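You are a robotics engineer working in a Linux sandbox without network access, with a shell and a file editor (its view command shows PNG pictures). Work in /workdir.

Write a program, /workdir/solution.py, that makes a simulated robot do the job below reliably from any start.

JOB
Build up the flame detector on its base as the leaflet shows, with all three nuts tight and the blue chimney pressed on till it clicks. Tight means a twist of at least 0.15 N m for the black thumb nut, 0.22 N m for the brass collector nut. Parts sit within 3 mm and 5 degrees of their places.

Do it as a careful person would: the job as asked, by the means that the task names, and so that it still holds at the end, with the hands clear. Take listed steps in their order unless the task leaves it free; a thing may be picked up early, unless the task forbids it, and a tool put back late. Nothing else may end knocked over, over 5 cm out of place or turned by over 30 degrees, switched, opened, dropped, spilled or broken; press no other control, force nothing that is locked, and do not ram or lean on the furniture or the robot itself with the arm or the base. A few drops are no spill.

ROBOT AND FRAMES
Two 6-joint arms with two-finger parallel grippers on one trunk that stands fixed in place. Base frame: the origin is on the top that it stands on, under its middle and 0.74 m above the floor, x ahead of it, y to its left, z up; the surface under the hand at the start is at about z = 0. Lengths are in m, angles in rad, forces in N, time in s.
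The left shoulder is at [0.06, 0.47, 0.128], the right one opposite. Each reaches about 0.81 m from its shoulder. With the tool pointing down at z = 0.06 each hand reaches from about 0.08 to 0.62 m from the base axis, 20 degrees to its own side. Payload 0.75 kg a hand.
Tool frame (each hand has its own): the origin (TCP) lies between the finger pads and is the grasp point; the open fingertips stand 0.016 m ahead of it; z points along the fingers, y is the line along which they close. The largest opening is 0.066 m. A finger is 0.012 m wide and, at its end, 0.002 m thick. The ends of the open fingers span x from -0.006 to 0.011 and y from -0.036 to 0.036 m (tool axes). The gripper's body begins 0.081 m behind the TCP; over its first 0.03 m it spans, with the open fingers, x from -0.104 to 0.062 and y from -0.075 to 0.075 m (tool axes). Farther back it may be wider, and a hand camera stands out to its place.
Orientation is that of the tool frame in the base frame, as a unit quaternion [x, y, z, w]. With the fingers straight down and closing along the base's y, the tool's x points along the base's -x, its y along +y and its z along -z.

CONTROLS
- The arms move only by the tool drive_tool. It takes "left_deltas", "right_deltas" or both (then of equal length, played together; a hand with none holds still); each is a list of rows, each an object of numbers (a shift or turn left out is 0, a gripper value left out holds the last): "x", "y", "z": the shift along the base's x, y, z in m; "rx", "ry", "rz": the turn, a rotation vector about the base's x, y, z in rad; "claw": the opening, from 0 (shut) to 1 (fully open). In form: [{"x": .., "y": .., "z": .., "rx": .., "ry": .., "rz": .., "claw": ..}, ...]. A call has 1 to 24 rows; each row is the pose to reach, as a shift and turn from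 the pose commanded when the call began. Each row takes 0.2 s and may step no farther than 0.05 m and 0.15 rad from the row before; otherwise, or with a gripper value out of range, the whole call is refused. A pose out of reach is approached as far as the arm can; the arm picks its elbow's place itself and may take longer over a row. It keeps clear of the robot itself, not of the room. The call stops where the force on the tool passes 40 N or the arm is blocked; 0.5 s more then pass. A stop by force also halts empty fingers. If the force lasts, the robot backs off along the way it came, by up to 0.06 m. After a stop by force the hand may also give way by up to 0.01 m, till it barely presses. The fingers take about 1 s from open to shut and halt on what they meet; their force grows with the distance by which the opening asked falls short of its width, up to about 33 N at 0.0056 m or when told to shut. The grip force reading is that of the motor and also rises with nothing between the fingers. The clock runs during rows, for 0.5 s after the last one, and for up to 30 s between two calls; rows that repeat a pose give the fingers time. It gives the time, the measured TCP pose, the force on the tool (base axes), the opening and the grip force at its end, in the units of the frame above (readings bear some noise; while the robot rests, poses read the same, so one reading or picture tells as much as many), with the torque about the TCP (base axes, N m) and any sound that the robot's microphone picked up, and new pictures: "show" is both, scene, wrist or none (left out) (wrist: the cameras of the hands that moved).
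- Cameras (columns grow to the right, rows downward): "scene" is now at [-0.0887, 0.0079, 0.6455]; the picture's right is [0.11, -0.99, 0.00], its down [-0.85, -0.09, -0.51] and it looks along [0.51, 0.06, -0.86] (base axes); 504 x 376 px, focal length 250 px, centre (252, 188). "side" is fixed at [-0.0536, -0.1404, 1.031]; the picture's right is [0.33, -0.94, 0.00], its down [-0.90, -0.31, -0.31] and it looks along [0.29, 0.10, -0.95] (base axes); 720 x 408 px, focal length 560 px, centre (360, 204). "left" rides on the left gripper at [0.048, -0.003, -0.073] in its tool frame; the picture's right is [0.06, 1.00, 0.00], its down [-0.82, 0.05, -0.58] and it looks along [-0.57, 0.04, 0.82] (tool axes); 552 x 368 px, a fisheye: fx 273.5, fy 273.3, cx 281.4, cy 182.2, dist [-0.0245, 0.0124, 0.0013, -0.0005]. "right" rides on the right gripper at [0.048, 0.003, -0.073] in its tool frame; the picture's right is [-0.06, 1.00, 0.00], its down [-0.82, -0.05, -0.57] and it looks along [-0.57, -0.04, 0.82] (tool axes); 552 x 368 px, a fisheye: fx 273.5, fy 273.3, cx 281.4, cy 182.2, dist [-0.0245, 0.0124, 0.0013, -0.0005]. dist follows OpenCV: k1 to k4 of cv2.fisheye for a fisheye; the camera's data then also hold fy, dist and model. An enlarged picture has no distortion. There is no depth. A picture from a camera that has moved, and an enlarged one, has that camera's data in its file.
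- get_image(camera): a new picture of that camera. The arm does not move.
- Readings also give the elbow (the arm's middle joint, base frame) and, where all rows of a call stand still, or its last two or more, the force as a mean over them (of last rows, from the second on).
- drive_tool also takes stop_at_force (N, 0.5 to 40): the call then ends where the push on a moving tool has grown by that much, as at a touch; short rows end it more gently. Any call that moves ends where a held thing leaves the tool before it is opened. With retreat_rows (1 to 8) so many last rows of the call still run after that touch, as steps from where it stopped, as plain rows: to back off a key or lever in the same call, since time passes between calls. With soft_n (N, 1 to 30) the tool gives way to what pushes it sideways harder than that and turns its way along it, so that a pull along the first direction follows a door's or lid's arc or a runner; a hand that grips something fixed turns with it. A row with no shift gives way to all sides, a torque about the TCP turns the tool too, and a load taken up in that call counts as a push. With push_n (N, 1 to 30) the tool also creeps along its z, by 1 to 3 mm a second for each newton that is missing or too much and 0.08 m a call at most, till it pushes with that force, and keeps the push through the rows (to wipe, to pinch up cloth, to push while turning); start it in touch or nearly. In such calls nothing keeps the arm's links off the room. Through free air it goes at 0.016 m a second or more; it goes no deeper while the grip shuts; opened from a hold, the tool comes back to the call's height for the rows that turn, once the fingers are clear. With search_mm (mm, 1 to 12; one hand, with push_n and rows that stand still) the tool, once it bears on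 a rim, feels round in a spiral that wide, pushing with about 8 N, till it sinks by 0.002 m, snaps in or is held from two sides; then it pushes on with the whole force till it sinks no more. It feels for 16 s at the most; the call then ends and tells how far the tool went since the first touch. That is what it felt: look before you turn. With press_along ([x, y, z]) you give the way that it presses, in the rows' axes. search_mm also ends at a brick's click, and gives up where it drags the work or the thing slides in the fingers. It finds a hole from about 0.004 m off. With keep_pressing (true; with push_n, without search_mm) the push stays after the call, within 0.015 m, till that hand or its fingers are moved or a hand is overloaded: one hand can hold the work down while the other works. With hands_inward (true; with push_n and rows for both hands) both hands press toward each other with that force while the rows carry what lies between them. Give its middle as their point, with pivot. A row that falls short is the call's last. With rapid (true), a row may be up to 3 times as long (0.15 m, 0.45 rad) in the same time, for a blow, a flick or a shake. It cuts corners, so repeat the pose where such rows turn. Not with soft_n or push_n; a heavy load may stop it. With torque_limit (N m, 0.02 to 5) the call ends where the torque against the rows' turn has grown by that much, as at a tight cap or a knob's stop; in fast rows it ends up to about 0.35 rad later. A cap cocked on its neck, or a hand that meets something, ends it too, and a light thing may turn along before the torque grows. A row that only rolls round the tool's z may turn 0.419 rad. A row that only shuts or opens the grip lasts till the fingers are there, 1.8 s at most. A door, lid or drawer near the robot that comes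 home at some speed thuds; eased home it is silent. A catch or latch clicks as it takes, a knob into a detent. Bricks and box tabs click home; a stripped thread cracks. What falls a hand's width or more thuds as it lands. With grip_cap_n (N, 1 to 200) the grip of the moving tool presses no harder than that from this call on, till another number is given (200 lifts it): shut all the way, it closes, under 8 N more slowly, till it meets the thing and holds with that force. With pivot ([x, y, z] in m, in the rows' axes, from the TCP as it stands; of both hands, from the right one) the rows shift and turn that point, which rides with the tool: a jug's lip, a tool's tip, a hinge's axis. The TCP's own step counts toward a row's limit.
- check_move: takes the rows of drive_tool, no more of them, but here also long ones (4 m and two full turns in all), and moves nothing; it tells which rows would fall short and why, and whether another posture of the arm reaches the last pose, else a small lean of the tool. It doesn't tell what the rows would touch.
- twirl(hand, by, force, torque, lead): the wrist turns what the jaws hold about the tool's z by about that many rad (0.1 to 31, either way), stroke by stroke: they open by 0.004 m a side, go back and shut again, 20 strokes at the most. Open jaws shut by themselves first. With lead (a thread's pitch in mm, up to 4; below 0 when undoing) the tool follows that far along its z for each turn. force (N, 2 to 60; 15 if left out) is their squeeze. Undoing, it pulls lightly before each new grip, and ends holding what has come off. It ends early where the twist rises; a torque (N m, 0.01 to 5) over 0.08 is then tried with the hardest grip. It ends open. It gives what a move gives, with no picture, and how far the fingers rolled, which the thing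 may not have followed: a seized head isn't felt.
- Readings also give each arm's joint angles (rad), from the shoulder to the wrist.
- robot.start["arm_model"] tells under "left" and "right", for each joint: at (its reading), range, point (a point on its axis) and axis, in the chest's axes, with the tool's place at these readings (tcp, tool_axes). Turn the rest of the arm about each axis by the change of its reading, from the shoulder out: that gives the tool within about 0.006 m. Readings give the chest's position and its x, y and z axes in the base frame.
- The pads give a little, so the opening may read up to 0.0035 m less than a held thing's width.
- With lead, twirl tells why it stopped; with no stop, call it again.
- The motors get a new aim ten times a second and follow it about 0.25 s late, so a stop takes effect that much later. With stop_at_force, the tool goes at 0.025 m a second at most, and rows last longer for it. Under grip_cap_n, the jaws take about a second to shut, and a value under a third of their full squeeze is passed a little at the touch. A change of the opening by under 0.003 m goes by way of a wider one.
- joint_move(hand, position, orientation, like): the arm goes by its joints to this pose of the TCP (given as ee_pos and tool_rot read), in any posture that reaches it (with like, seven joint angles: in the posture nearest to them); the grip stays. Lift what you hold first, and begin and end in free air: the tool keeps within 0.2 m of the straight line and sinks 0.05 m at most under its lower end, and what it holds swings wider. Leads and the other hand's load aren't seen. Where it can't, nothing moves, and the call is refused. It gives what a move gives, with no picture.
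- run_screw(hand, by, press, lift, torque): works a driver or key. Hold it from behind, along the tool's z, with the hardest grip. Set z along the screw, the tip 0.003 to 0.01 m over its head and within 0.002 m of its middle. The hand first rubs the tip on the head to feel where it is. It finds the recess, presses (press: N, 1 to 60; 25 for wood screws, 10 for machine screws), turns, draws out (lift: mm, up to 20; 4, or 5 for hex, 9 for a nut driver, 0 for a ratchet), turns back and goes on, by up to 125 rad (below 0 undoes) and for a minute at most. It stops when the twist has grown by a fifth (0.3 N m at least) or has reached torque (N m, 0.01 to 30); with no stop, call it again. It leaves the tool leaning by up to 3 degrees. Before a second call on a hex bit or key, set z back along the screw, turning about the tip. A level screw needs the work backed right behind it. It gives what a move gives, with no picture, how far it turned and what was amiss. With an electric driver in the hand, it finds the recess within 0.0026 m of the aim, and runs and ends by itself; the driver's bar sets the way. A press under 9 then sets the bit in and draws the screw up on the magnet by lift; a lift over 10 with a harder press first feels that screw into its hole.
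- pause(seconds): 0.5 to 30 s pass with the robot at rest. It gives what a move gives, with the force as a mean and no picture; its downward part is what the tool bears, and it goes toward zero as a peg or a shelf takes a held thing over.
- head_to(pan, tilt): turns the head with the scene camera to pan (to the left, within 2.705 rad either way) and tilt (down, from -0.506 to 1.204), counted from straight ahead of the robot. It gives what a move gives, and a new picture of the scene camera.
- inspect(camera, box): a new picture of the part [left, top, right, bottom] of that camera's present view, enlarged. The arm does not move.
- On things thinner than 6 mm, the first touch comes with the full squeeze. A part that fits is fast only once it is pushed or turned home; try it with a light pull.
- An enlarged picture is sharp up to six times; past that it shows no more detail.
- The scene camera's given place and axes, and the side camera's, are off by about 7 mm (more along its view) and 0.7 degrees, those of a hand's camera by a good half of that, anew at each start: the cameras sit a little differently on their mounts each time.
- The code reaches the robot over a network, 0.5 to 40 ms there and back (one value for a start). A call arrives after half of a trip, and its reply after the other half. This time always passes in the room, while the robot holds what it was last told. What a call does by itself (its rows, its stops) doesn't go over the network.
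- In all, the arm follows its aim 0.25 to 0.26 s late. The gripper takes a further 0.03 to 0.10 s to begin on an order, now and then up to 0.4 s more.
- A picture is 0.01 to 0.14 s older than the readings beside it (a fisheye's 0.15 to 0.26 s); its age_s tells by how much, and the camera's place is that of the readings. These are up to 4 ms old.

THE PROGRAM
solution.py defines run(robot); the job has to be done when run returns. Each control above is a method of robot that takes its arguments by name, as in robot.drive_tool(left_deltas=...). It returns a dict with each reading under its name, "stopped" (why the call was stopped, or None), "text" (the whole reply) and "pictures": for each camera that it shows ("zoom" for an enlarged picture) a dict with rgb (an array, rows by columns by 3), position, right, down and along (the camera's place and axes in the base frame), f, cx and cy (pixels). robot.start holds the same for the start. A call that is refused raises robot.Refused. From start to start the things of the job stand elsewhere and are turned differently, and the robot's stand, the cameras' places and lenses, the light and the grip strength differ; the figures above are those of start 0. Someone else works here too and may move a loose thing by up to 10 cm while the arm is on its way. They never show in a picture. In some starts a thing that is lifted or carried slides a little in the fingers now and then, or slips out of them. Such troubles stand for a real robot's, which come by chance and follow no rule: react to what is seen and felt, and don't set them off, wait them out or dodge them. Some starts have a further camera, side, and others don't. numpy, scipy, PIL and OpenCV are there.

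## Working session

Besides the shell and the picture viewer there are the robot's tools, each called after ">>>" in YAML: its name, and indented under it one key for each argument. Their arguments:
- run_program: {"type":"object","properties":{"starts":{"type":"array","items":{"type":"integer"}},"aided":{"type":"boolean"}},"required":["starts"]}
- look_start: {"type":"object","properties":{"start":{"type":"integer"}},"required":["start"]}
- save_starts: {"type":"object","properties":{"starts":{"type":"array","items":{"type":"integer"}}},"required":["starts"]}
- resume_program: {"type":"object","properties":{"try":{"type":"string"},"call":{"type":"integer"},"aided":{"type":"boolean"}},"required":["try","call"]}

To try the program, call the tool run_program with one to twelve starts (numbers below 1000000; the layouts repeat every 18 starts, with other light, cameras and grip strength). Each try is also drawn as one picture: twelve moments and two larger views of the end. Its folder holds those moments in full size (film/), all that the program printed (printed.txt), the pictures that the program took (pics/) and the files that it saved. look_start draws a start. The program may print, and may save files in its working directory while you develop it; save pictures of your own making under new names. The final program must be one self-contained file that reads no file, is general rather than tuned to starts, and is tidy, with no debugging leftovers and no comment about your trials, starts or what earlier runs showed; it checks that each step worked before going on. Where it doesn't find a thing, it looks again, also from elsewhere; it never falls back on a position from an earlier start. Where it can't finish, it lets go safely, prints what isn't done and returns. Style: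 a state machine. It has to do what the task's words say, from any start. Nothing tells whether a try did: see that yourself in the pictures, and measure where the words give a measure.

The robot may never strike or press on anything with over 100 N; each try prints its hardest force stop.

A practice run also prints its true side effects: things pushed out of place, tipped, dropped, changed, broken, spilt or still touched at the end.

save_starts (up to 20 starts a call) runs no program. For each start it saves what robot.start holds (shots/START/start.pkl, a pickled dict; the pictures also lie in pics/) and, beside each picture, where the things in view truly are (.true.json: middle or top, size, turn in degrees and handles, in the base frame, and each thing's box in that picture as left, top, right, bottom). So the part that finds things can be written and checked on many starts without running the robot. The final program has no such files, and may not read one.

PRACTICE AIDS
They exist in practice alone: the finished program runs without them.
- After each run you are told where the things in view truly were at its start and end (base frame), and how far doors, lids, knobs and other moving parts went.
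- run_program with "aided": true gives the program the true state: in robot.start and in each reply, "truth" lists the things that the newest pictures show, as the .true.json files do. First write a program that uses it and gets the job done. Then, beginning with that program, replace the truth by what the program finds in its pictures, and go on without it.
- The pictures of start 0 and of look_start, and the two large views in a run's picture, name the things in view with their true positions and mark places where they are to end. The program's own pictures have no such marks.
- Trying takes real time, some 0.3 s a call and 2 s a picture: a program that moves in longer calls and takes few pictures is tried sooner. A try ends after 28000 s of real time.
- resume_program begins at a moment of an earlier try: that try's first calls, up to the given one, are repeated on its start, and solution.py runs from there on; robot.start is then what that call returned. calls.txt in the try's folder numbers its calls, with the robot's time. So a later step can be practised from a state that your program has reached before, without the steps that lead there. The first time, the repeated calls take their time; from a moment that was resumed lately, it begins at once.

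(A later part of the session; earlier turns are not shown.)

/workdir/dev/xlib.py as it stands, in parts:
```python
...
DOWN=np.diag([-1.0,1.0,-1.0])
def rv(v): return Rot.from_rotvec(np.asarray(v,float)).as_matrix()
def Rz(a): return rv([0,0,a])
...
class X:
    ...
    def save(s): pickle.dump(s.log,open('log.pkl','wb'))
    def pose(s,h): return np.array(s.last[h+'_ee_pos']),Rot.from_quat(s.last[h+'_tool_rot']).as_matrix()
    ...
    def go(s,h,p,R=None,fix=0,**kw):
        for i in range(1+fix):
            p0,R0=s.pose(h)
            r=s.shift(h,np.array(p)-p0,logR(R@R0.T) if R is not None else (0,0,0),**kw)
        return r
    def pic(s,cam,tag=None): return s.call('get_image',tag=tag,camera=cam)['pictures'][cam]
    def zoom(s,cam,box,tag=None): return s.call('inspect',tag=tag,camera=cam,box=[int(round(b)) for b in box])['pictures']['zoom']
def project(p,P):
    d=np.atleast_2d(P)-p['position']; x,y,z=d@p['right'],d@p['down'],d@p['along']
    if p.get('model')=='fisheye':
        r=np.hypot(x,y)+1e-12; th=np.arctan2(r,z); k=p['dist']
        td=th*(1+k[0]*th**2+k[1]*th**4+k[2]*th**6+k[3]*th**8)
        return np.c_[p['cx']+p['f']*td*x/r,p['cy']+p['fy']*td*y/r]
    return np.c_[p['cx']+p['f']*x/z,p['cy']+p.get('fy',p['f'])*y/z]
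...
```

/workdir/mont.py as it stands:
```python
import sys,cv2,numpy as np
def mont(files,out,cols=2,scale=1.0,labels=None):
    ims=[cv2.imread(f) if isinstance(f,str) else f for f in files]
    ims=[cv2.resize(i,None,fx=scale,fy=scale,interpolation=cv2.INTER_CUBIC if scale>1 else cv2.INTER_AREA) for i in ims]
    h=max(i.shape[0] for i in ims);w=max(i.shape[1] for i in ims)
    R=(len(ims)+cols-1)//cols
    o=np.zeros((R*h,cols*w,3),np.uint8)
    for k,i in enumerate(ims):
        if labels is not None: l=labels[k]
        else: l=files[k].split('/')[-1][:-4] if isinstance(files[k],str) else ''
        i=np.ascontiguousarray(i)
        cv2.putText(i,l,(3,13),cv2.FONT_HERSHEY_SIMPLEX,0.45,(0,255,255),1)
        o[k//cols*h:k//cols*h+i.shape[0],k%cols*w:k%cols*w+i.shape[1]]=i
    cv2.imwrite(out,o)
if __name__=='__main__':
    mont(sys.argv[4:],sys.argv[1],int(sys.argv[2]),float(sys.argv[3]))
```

>>> run_program:
  starts: [0,1]
  aided: true

```text
start 0: the program ran to its end; ended at 91 s after 133 calls; force stops 0; side effects: none; picture: runs/004_start0/film.png
truly, at the start (base frame, m): flame jet middle [0.338, -0.033, 0.02], turned -18.0 degrees; red gasket middle [0.223, 0.352, 0.019], turned -89.0 degrees; detector housing middle [0.336, 0.236, 0.036], turned -108.0 degrees; white insulator middle [0.348, -0.128, 0.011], turned 129.0 degrees; collector tube middle [0.149, 0.057, 0.033], turned -52.0 degrees; white insulator middle [0.063, -0.245, 0.006], turned 155.0 degrees; black thumb nut middle [0.327, -0.329, 0.007], turned 52.0 degrees; black thumb nut middle [0.155, -0.337, 0.007], turned -126.0 degrees; brass collector nut middle [0.254, -0.299, 0.027], turned -146.0 degrees; blue chimney middle [0.38, -0.065, 0.014], turned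 -178.0 degrees; detector base middle [0.255, 0.06, 0.03], turned -90.0 degrees; detector leaflet middle [0.537, -0.122, 0.133], turned -92.0 degrees; collector board middle [0.26, -0.19, 0.016], turned -90.0 degrees; teal t-shirt middle [0.558, 0.241, 0.054]; housing board middle [0.259, 0.315, 0.013], turned -89.0 degrees; white laundry tub middle [0.56, 0.23, 0.038], turned -90.0 degrees
truly, at the end (base frame, m): flame jet middle [0.338, -0.033, 0.02], turned -18.0 degrees; red gasket middle [0.223, 0.352, 0.019], turned -89.0 degrees; detector housing middle [0.336, 0.236, 0.036], turned -108.0 degrees; white insulator middle [0.348, -0.128, 0.011], turned 129.0 degrees; collector tube middle [0.149, 0.057, 0.033], turned -52.0 degrees; white insulator middle [0.063, -0.245, 0.006], turned 155.0 degrees; black thumb nut middle [0.327, -0.329, 0.007], turned 52.0 degrees; black thumb nut middle [0.155, -0.337, 0.007], turned -126.0 degrees; brass collector nut middle [0.254, -0.299, 0.027], turned -146.0 degrees; blue chimney middle [0.38, -0.065, 0.014], turned -178.0 degrees; housing board middle [0.259, 0.315, 0.013], turned -89.0 degrees; collector board middle [0.26, -0.19, 0.016], turned -90.0 degrees; teal t-shirt middle [0.558, 0.241, 0.054]; detector base middle [0.255, 0.06, 0.03], turned -90.0 degrees; white laundry tub middle [0.56, 0.23, 0.038], turned -90.0 degrees; detector leaflet middle [0.537, -0.122, 0.133], turned -92.0 degrees
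wall 232.27020502090454

start 1: the program ran to its end; ended at 89 s after 133 calls; force stops 0; side effects: none; picture: runs/004_start1/film.png
truly, at the start (base frame, m): flame jet middle [0.128, -0.146, 0.02], turned 19.0 degrees; red gasket middle [0.219, 0.25, 0.019], turned -90.0 degrees; detector housing middle [0.355, 0.296, 0.033], turned -78.0 degrees; white insulator middle [0.371, -0.218, 0.006], turned -19.0 degrees; collector tube middle [0.174, 0.004, 0.033], turned 105.0 degrees; white insulator middle [0.297, -0.422, 0.006], turned 141.0 degrees; black thumb nut middle [0.236, -0.155, 0.007], turned -107.0 degrees; black thumb nut middle [0.185, -0.328, 0.017], turned -7.0 degrees; brass collector nut middle [0.37, -0.096, 0.017], turned 29.0 degrees; blue chimney middle [0.183, -0.266, 0.024], turned -142.0 degrees; detector base middle [0.255, -0.04, 0.03], turned -90.0 degrees; collector board middle [0.26, -0.29, 0.016], turned -90.0 degrees; housing board middle [0.255, 0.212, 0.013], turned -90.0 degrees; teal t-shirt middle [0.558, 0.141, 0.054]; detector leaflet middle [0.571, -0.238, 0.133], turned -99.0 degrees; white laundry tub middle [0.56, 0.13, 0.038], turned -90.0 degrees
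truly, at the end (base frame, m): flame jet middle [0.128, -0.146, 0.02], turned 19.0 degrees; red gasket middle [0.219, 0.25, 0.019], turned -90.0 degrees; detector housing middle [0.355, 0.296, 0.033], turned -78.0 degrees; white insulator middle [0.371, -0.218, 0.006], turned -19.0 degrees; collector tube middle [0.174, 0.004, 0.033], turned 105.0 degrees; white insulator middle [0.297, -0.422, 0.006], turned 141.0 degrees; black thumb nut middle [0.236, -0.155, 0.007], turned -107.0 degrees; black thumb nut middle [0.185, -0.328, 0.017], turned -7.0 degrees; brass collector nut middle [0.37, -0.096, 0.017], turned 29.0 degrees; blue chimney middle [0.183, -0.266, 0.024], turned -142.0 degrees; collector board middle [0.26, -0.29, 0.016], turned -90.0 degrees; housing board middle [0.255, 0.212, 0.013], turned -90.0 degrees; detector leaflet middle [0.571, -0.238, 0.133], turned -99.0 degrees
wall 228.4233033657074
```

```bash
cd /workdir; ls runs
```

```text
002_start0
003_start0
004_start0
004_start1
```

```bash
cd /workdir/dev; cat > e3.py <<'E'
def run(robot):
    x=X(robot)
    try: main(x)
    finally: x.save()
def aim_box(p,pts,m=15):
    uv=project(p,pts); lo=uv.min(0)-m; hi=uv.max(0)+m
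    lo=np.clip(lo,0,[500,330]); hi=np.clip(hi,lo+30,[552,368])
    return [lo[0],lo[1],hi[0],hi[1]]
def camfor(x,h):
    p0=x.robot.start['pictures'][h]; a=np.array(x.robot.start[h+'_ee_pos']); R0=Rot.from_quat(x.robot.start[h+'_tool_rot']).as_matrix()
    b,R=x.pose(h); D=R@R0.T
    return dict(p0,position=b+D@(p0['position']-a),right=D@p0['right'],down=D@p0['down'],along=D@p0['along'])
def main(x):
    x.go('left',[0.25,0.45,0.25],DOWN); x.go('right',[0.25,-0.45,0.25],DOWN)
    p=x.pic('scene')
    uv=project(p,[[a,b,z] for a in(-0.02,0.43) for b in(-0.48,0.52) for z in (0,0.05)])
    lo=np.maximum(uv.min(0),0);hi=np.minimum(uv.max(0),[504,376]); print(lo,hi)
    nx=int(np.ceil((hi[0]-lo[0]-10)/116));ny=int(np.ceil((hi[1]-lo[1]-10)/84))
    for v in np.linspace(lo[1],hi[1]-94,ny):
        for u in np.linspace(lo[0],hi[0]-126,nx): x.zoom('scene',[u,v,u+126,v+94],'tile')
    T=[t for t in x.robot.start['truth'] if t['name'] in('flame jet','red gasket','detector housing','white insulator','collector tube','black thumb nut','brass collector nut','blue chimney')]
    for h,sg in(('left',1),('right',-1)):
        for t in sorted(T,key=lambda t:t['centre'][1]):
            c=np.array(t['centre'])
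            if (c[1]>0.03)!=(h=='left'): continue
            s=max(t['size'])/2+0.004
            C=c+s*np.array([[a,b,0] for a in(-1,1) for b in(-1,1)]+[[0,0,1],[0,0,-1]])
            top=t['foot_top_z'][1]
            yaw=np.arctan2(c[1]-sg*0.47,c[0]-0.06)*0.5
            if c[0]<0.14: yaw=-sg*1.9
            x.go(h,[c[0],c[1],0.15],Rz(yaw)@DOWN,step=0.045)
            for k,(dy,tl) in enumerate(((0,0),(0,-0.45))):
                R=Rz(yaw+dy)@rv([0,tl,0])@DOWN
                P=c-R@np.array([-0.008,0,top-c[2]+0.045])
                x.go(h,P,R); x.zoom(h,aim_box(camfor(x,h),C),t['name'])
            x.go(h,[c[0],c[1],0.15],Rz(yaw)@DOWN)
        x.go(h,[0.25,sg*0.45,0.25],DOWN)
    print('wall',time.time()-x.t0)
E
cat xlib.py e3.py > ../solution.py
```

```text
(no output)
```

>>> run_program:
  starts: [0,4,6,7,8]
  aided: true

```text
start 0: the program ran to its end; ended at 66 s after 77 calls; force stops 0; side effects: none; picture: runs/005_start0/film.png
truly, at the start (base frame, m): flame jet middle [0.338, -0.033, 0.02], turned -18.0 degrees; red gasket middle [0.223, 0.352, 0.019], turned -89.0 degrees; detector housing middle [0.336, 0.236, 0.036], turned -108.0 degrees; white insulator middle [0.348, -0.128, 0.011], turned 129.0 degrees; collector tube middle [0.149, 0.057, 0.033], turned -52.0 degrees; white insulator middle [0.063, -0.245, 0.006], turned 155.0 degrees; black thumb nut middle [0.327, -0.329, 0.007], turned 52.0 degrees; black thumb nut middle [0.155, -0.337, 0.007], turned -126.0 degrees; brass collector nut middle [0.254, -0.299, 0.027], turned -146.0 degrees; blue chimney middle [0.38, -0.065, 0.014], turned -178.0 degrees; detector base middle [0.255, 0.06, 0.03], turned -90.0 degrees; detector leaflet middle [0.537,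 -0.122, 0.133], turned -92.0 degrees; collector board middle [0.26, -0.19, 0.016], turned -90.0 degrees; teal t-shirt middle [0.558, 0.241, 0.054]; housing board middle [0.259, 0.315, 0.013], turned -89.0 degrees; white laundry tub middle [0.56, 0.23, 0.038], turned -90.0 degrees
truly, at the end (base frame, m): flame jet middle [0.338, -0.033, 0.02], turned -18.0 degrees; red gasket middle [0.223, 0.352, 0.019], turned -89.0 degrees; detector housing middle [0.336, 0.236, 0.036], turned -108.0 degrees; white insulator middle [0.348, -0.128, 0.011], turned 129.0 degrees; collector tube middle [0.149, 0.057, 0.033], turned -52.0 degrees; white insulator middle [0.063, -0.245, 0.006], turned 155.0 degrees; black thumb nut middle [0.327, -0.329, 0.007], turned 52.0 degrees; black thumb nut middle [0.203, -0.388, 0.007], turned -110.0 degrees; brass collector nut middle [0.254, -0.299, 0.027], turned -146.0 degrees; blue chimney middle [0.38, -0.065, 0.014], turned -178.0 degrees; housing board middle [0.259, 0.315, 0.013], turned -89.0 degrees; collector board middle [0.26, -0.19, 0.016], turned -90.0 degrees; teal t-shirt middle [0.558, 0.241, 0.054]; white laundry tub middle [0.56, 0.23, 0.038], turned -90.0 degrees
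[ 33.88744064 129.7168871 ] [489.51411743 329.43509019]
wall 126.21262049674988

start 4: the program ran to its end; ended at 67 s after 71 calls; force stops 0; side effects: none; picture: runs/005_start4/film.png
truly, at the start (base frame, m): flame jet middle [0.37, -0.068, 0.02], turned -60.0 degrees; red gasket middle [0.224, 0.348, 0.019], turned -90.0 degrees; detector housing middle [0.335, 0.272, 0.036], turned 44.0 degrees; white insulator middle [0.27, -0.346, 0.006], turned 155.0 degrees; collector tube middle [0.133, -0.039, 0.033], turned 59.0 degrees; white insulator middle [0.248, -0.153, 0.016], turned -171.0 degrees; black thumb nut middle [0.187, -0.233, 0.017], turned -84.0 degrees; black thumb nut middle [0.349, -0.32, 0.011], turned -157.0 degrees; brass collector nut middle [0.187, -0.139, 0.027], turned 45.0 degrees; blue chimney middle [0.126, -0.189, 0.014], turned -6.0 degrees; detector base middle [0.255, 0.06, 0.03], turned -90.0 degrees; collector board middle [0.26, -0.19, 0.016], turned -90.0 degrees; detector leaflet middle [0.527, -0.178, 0.133], turned -101.0 degrees; teal t-shirt middle [0.558, 0.241, 0.054]; housing board middle [0.26, 0.31, 0.013], turned -90.0 degrees; white laundry tub middle [0.56, 0.23, 0.038], turned -90.0 degrees
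truly, at the end (base frame, m): flame jet middle [0.37, -0.068, 0.02], turned -60.0 degrees; red gasket middle [0.224, 0.348, 0.019], turned -90.0 degrees; detector housing middle [0.335, 0.272, 0.036], turned 44.0 degrees; white insulator middle [0.27, -0.346, 0.006], turned 155.0 degrees; collector tube middle [0.133, -0.039, 0.033], turned 59.0 degrees; white insulator middle [0.248, -0.153, 0.016], turned -171.0 degrees; black thumb nut middle [0.187, -0.233, 0.017], turned -84.0 degrees; black thumb nut middle [0.349, -0.32, 0.011], turned -157.0 degrees; brass collector nut middle [0.149, -0.143, 0.019], turned 90.0 degrees; blue chimney middle [0.126, -0.189, 0.014], turned -6.0 degrees; housing board middle [0.26, 0.31, 0.013], turned -90.0 degrees; collector board middle [0.26, -0.19, 0.016], turned -90.0 degrees; detector leaflet middle [0.527, -0.178, 0.133], turned -101.0 degrees; teal t-shirt middle [0.558, 0.241, 0.054]; white laundry tub middle [0.56, 0.23, 0.038], turned -90.0 degrees
[ 90.08825847 103.39161785] [433.52676649 270.12999448]
wall 113.5373432636261

start 6: the program ran to its end; ended at 67 s after 71 calls; force stops 0; side effects: none; picture: runs/005_start6/film.png
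truly, at the start (base frame, m): flame jet middle [0.367, 0.123, 0.02], turned -130.0 degrees; red gasket middle [0.221, 0.304, 0.019], turned -94.0 degrees; detector housing middle [0.348, 0.264, 0.034], turned -121.0 degrees; white insulator middle [0.173, -0.204, 0.012], turned -92.0 degrees; collector tube middle [0.069, -0.288, 0.033], turned -148.0 degrees; white insulator middle [0.366, -0.157, 0.006], turned 155.0 degrees; black thumb nut middle [0.336, -0.097, 0.007], turned 178.0 degrees; black thumb nut middle [0.273, -0.229, 0.017], turned 141.0 degrees; brass collector nut middle [0.328, -0.369, 0.022], turned 15.0 degrees; blue chimney middle [0.24, -0.389, 0.011], turned -2.0 degrees; detector base middle [0.255, 0.01, 0.03], turned -90.0 degrees; collector board middle [0.26, -0.24, 0.016], turned -90.0 degrees; teal t-shirt middle [0.558, 0.191, 0.054]; detector leaflet middle [0.554, -0.199, 0.133], turned -100.0 degrees; housing board middle [0.254, 0.264, 0.013], turned -94.0 degrees; white laundry tub middle [0.56, 0.18, 0.038], turned -90.0 degrees
truly, at the end (base frame, m): flame jet middle [0.367, 0.123, 0.02], turned -130.0 degrees; red gasket middle [0.221, 0.304, 0.019], turned -94.0 degrees; detector housing middle [0.348, 0.264, 0.034], turned -121.0 degrees; white insulator middle [0.173, -0.204, 0.012], turned -92.0 degrees; collector tube middle [0.069, -0.288, 0.033], turned -148.0 degrees; white insulator middle [0.366, -0.157, 0.006], turned 155.0 degrees; black thumb nut middle [0.336, -0.097, 0.007], turned 178.0 degrees; black thumb nut middle [0.273, -0.229, 0.017], turned 141.0 degrees; brass collector nut middle [0.328, -0.369, 0.022], turned 15.0 degrees; blue chimney middle [0.24, -0.389, 0.011], turned -2.0 degrees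; housing board middle [0.254, 0.264, 0.013], turned -94.0 degrees; collector board middle [0.26, -0.24, 0.016], turned -90.0 degrees; detector leaflet middle [0.554, -0.199, 0.133], turned -100.0 degrees
[ 60.55062708 123.71556933] [418.50348702 263.85331019]
wall 118.72362017631531

start 7: the program ran to its end; ended at 65 s after 73 calls; force stops 0; side effects: none; picture: runs/005_start7/film.png
truly, at the start (base frame, m): flame jet middle [0.145, 0.227, 0.02], turned 10.0 degrees; red gasket middle [0.234, 0.357, 0.019], turned -97.0 degrees; detector housing middle [0.338, 0.227, 0.036], turned 158.0 degrees; white insulator middle [0.386, -0.127, 0.006], turned -172.0 degrees; collector tube middle [0.163, -0.133, 0.012], turned -68.0 degrees; white insulator middle [0.348, -0.241, 0.011], turned 80.0 degrees; black thumb nut middle [0.367, -0.199, 0.007], turned -179.0 degrees; black thumb nut middle [0.306, -0.081, 0.017], turned 155.0 degrees; brass collector nut middle [0.182, -0.278, 0.027], turned -101.0 degrees; blue chimney middle [0.349, 0.03, 0.014], turned 64.0 degrees; detector base middle [0.255, 0.06, 0.03], turned -90.0 degrees; collector board middle [0.26, -0.19, 0.016], turned -90.0 degrees; teal t-shirt middle [0.558, 0.241, 0.054]; housing board middle [0.265, 0.315, 0.013], turned -97.0 degrees; detector leaflet middle [0.555, -0.16, 0.133], turned -101.0 degrees; white laundry tub middle [0.56, 0.23, 0.038], turned -90.0 degrees
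truly, at the end (base frame, m): flame jet middle [0.145, 0.227, 0.02], turned 10.0 degrees; red gasket middle [0.234, 0.357, 0.019], turned -97.0 degrees; detector housing middle [0.338, 0.227, 0.036], turned 158.0 degrees; white insulator middle [0.386, -0.127, 0.006], turned -172.0 degrees; collector tube middle [0.163, -0.133, 0.012], turned -68.0 degrees; white insulator middle [0.348, -0.241, 0.011], turned 80.0 degrees; black thumb nut middle [0.367, -0.199, 0.007], turned -179.0 degrees; black thumb nut middle [0.306, -0.081, 0.017], turned 155.0 degrees; brass collector nut middle [0.182, -0.278, 0.027], turned -101.0 degrees; blue chimney middle [0.349, 0.03, 0.014], turned 64.0 degrees; housing board middle [0.265, 0.315, 0.013], turned -97.0 degrees; collector board middle [0.26, -0.19, 0.016], turned -90.0 degrees; teal t-shirt middle [0.558, 0.241, 0.054]; white laundry tub middle [0.56, 0.23, 0.038], turned -90.0 degrees
[ 63.13562302 140.95153033] [437.78939695 285.45265349]
wall 119.06469511985779

start 8: the program ran to its end; ended at 67 s after 73 calls; force stops 0; side effects: none; picture: runs/005_start8/film.png
truly, at the start (base frame, m): flame jet middle [0.155, 0.271, 0.02], turned 76.0 degrees; red gasket middle [0.224, 0.348, 0.019], turned -90.0 degrees; detector housing middle [0.149, 0.158, 0.026], turned 91.0 degrees; white insulator middle [0.058, -0.164, 0.006], turned 101.0 degrees; collector tube middle [0.185, -0.38, 0.033], turned -36.0 degrees; white insulator middle [0.136, -0.255, 0.006], turned -126.0 degrees; black thumb nut middle [0.392, 0.017, 0.007], turned 14.0 degrees; black thumb nut middle [0.209, -0.069, 0.007], turned 170.0 degrees; brass collector nut middle [0.375, -0.084, 0.019], turned 96.0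 degrees; blue chimney middle [0.198, -0.322, 0.014], turned -13.0 degrees; detector base middle [0.255, 0.06, 0.03], turned -90.0 degrees; detector leaflet middle [0.532, -0.131, 0.133], turned -86.0 degrees; collector board middle [0.26, -0.19, 0.016], turned -90.0 degrees; housing board middle [0.26, 0.31, 0.013], turned -90.0 degrees; teal t-shirt middle [0.558, 0.241, 0.054]; white laundry tub middle [0.56, 0.23, 0.038], turned -90.0 degrees
truly, at the end (base frame, m): flame jet middle [0.155, 0.271, 0.02], turned 76.0 degrees; red gasket middle [0.224, 0.348, 0.019], turned -90.0 degrees; detector housing middle [0.149, 0.158, 0.026], turned 91.0 degrees; white insulator middle [0.058, -0.164, 0.006], turned 101.0 degrees; collector tube middle [0.177, -0.381, 0.01], turned -61.0 degrees; white insulator middle [0.136, -0.255, 0.006], turned -126.0 degrees; black thumb nut middle [0.392, 0.017, 0.007], turned 14.0 degrees; black thumb nut middle [0.209, -0.069, 0.007], turned 170.0 degrees; brass collector nut middle [0.375, -0.084, 0.019], turned 96.0 degrees; blue chimney middle [0.198, -0.322, 0.014], turned -13.0 degrees; housing board middle [0.26, 0.31, 0.013], turned -90.0 degrees; collector board middle [0.26, -0.19, 0.016], turned -90.0 degrees; teal t-shirt middle [0.558, 0.241, 0.054]; white laundry tub middle [0.56, 0.23, 0.038], turned -90.0 degrees
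[53.75793935 94.06525492] [447.81604109 254.78627327]
wall 123.96722745895386
```

```bash
cd /workdir; ls runs
```

```text
002_start0
003_start0
004_start0
004_start1
005_start0
005_start4
005_start6
005_start7
005_start8
```

```bash
cd /workdir/dev; cat > data.py <<'E'
import pickle,glob,json,cv2,numpy as np,os,sys
sys.path.insert(0,'/workdir')
from mont import mont
def load(run):
    """list of (tag, picture dict with rgb, last readings)"""
    d='/workdir/runs/'+run
    log=pickle.load(open(d+'/log.pkl','rb'))
    out=[];last={}
    for i,(n,kw,r) in enumerate(log):
        if 'left_ee_pos' in r or 'right_ee_pos' in r: last={**last,**r}
        for c,p in r['pictures'].items():
            out.append(dict(i=i,tag=kw.get('tag'),cam=kw.get('camera',c),kind=c,p=p,r=last,truth=r.get('truth')))
    files=sorted(glob.glob(d+'/pics/*.png'))
    assert len(files)==len(out),(len(files),len(out))
    by={}
    for f in files: by.setdefault(os.path.basename(f)[4:-4] if os.path.basename(f)[3]=='_' else os.path.basename(f)[5:-4],[]).append(f)
    for o in out:
        o['file']=by[o['kind']].pop(0)
    return out
def rgb(o):
    o['p']['rgb']=cv2.imread(o['file'])[:,:,::-1].copy(); return o['p']
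E
python3 -c "
from data import *
L=[o for o in load('005_start0') if o['kind']=='zoom' and o['cam']!='scene']
mont([o['file'] for o in L],'/tmp/a.png',5,0.57)
L=[]
for s,n,k in ((4,'black thumb nut',None),(4,'brass collector nut',None),(6,'blue chimney',None),(7,'collector tube',None),(8,'brass collector nut',None),(8,'collector tube',None),(6,'brass collector nut',None),(6,'white insulator',None)):
    L+=[o for o in load(f'005_start{s}') if o['tag']==n]
mont([o['file'] for o in L],'/tmp/b.png',5,0.57)
"
```

```text
(no output)
```

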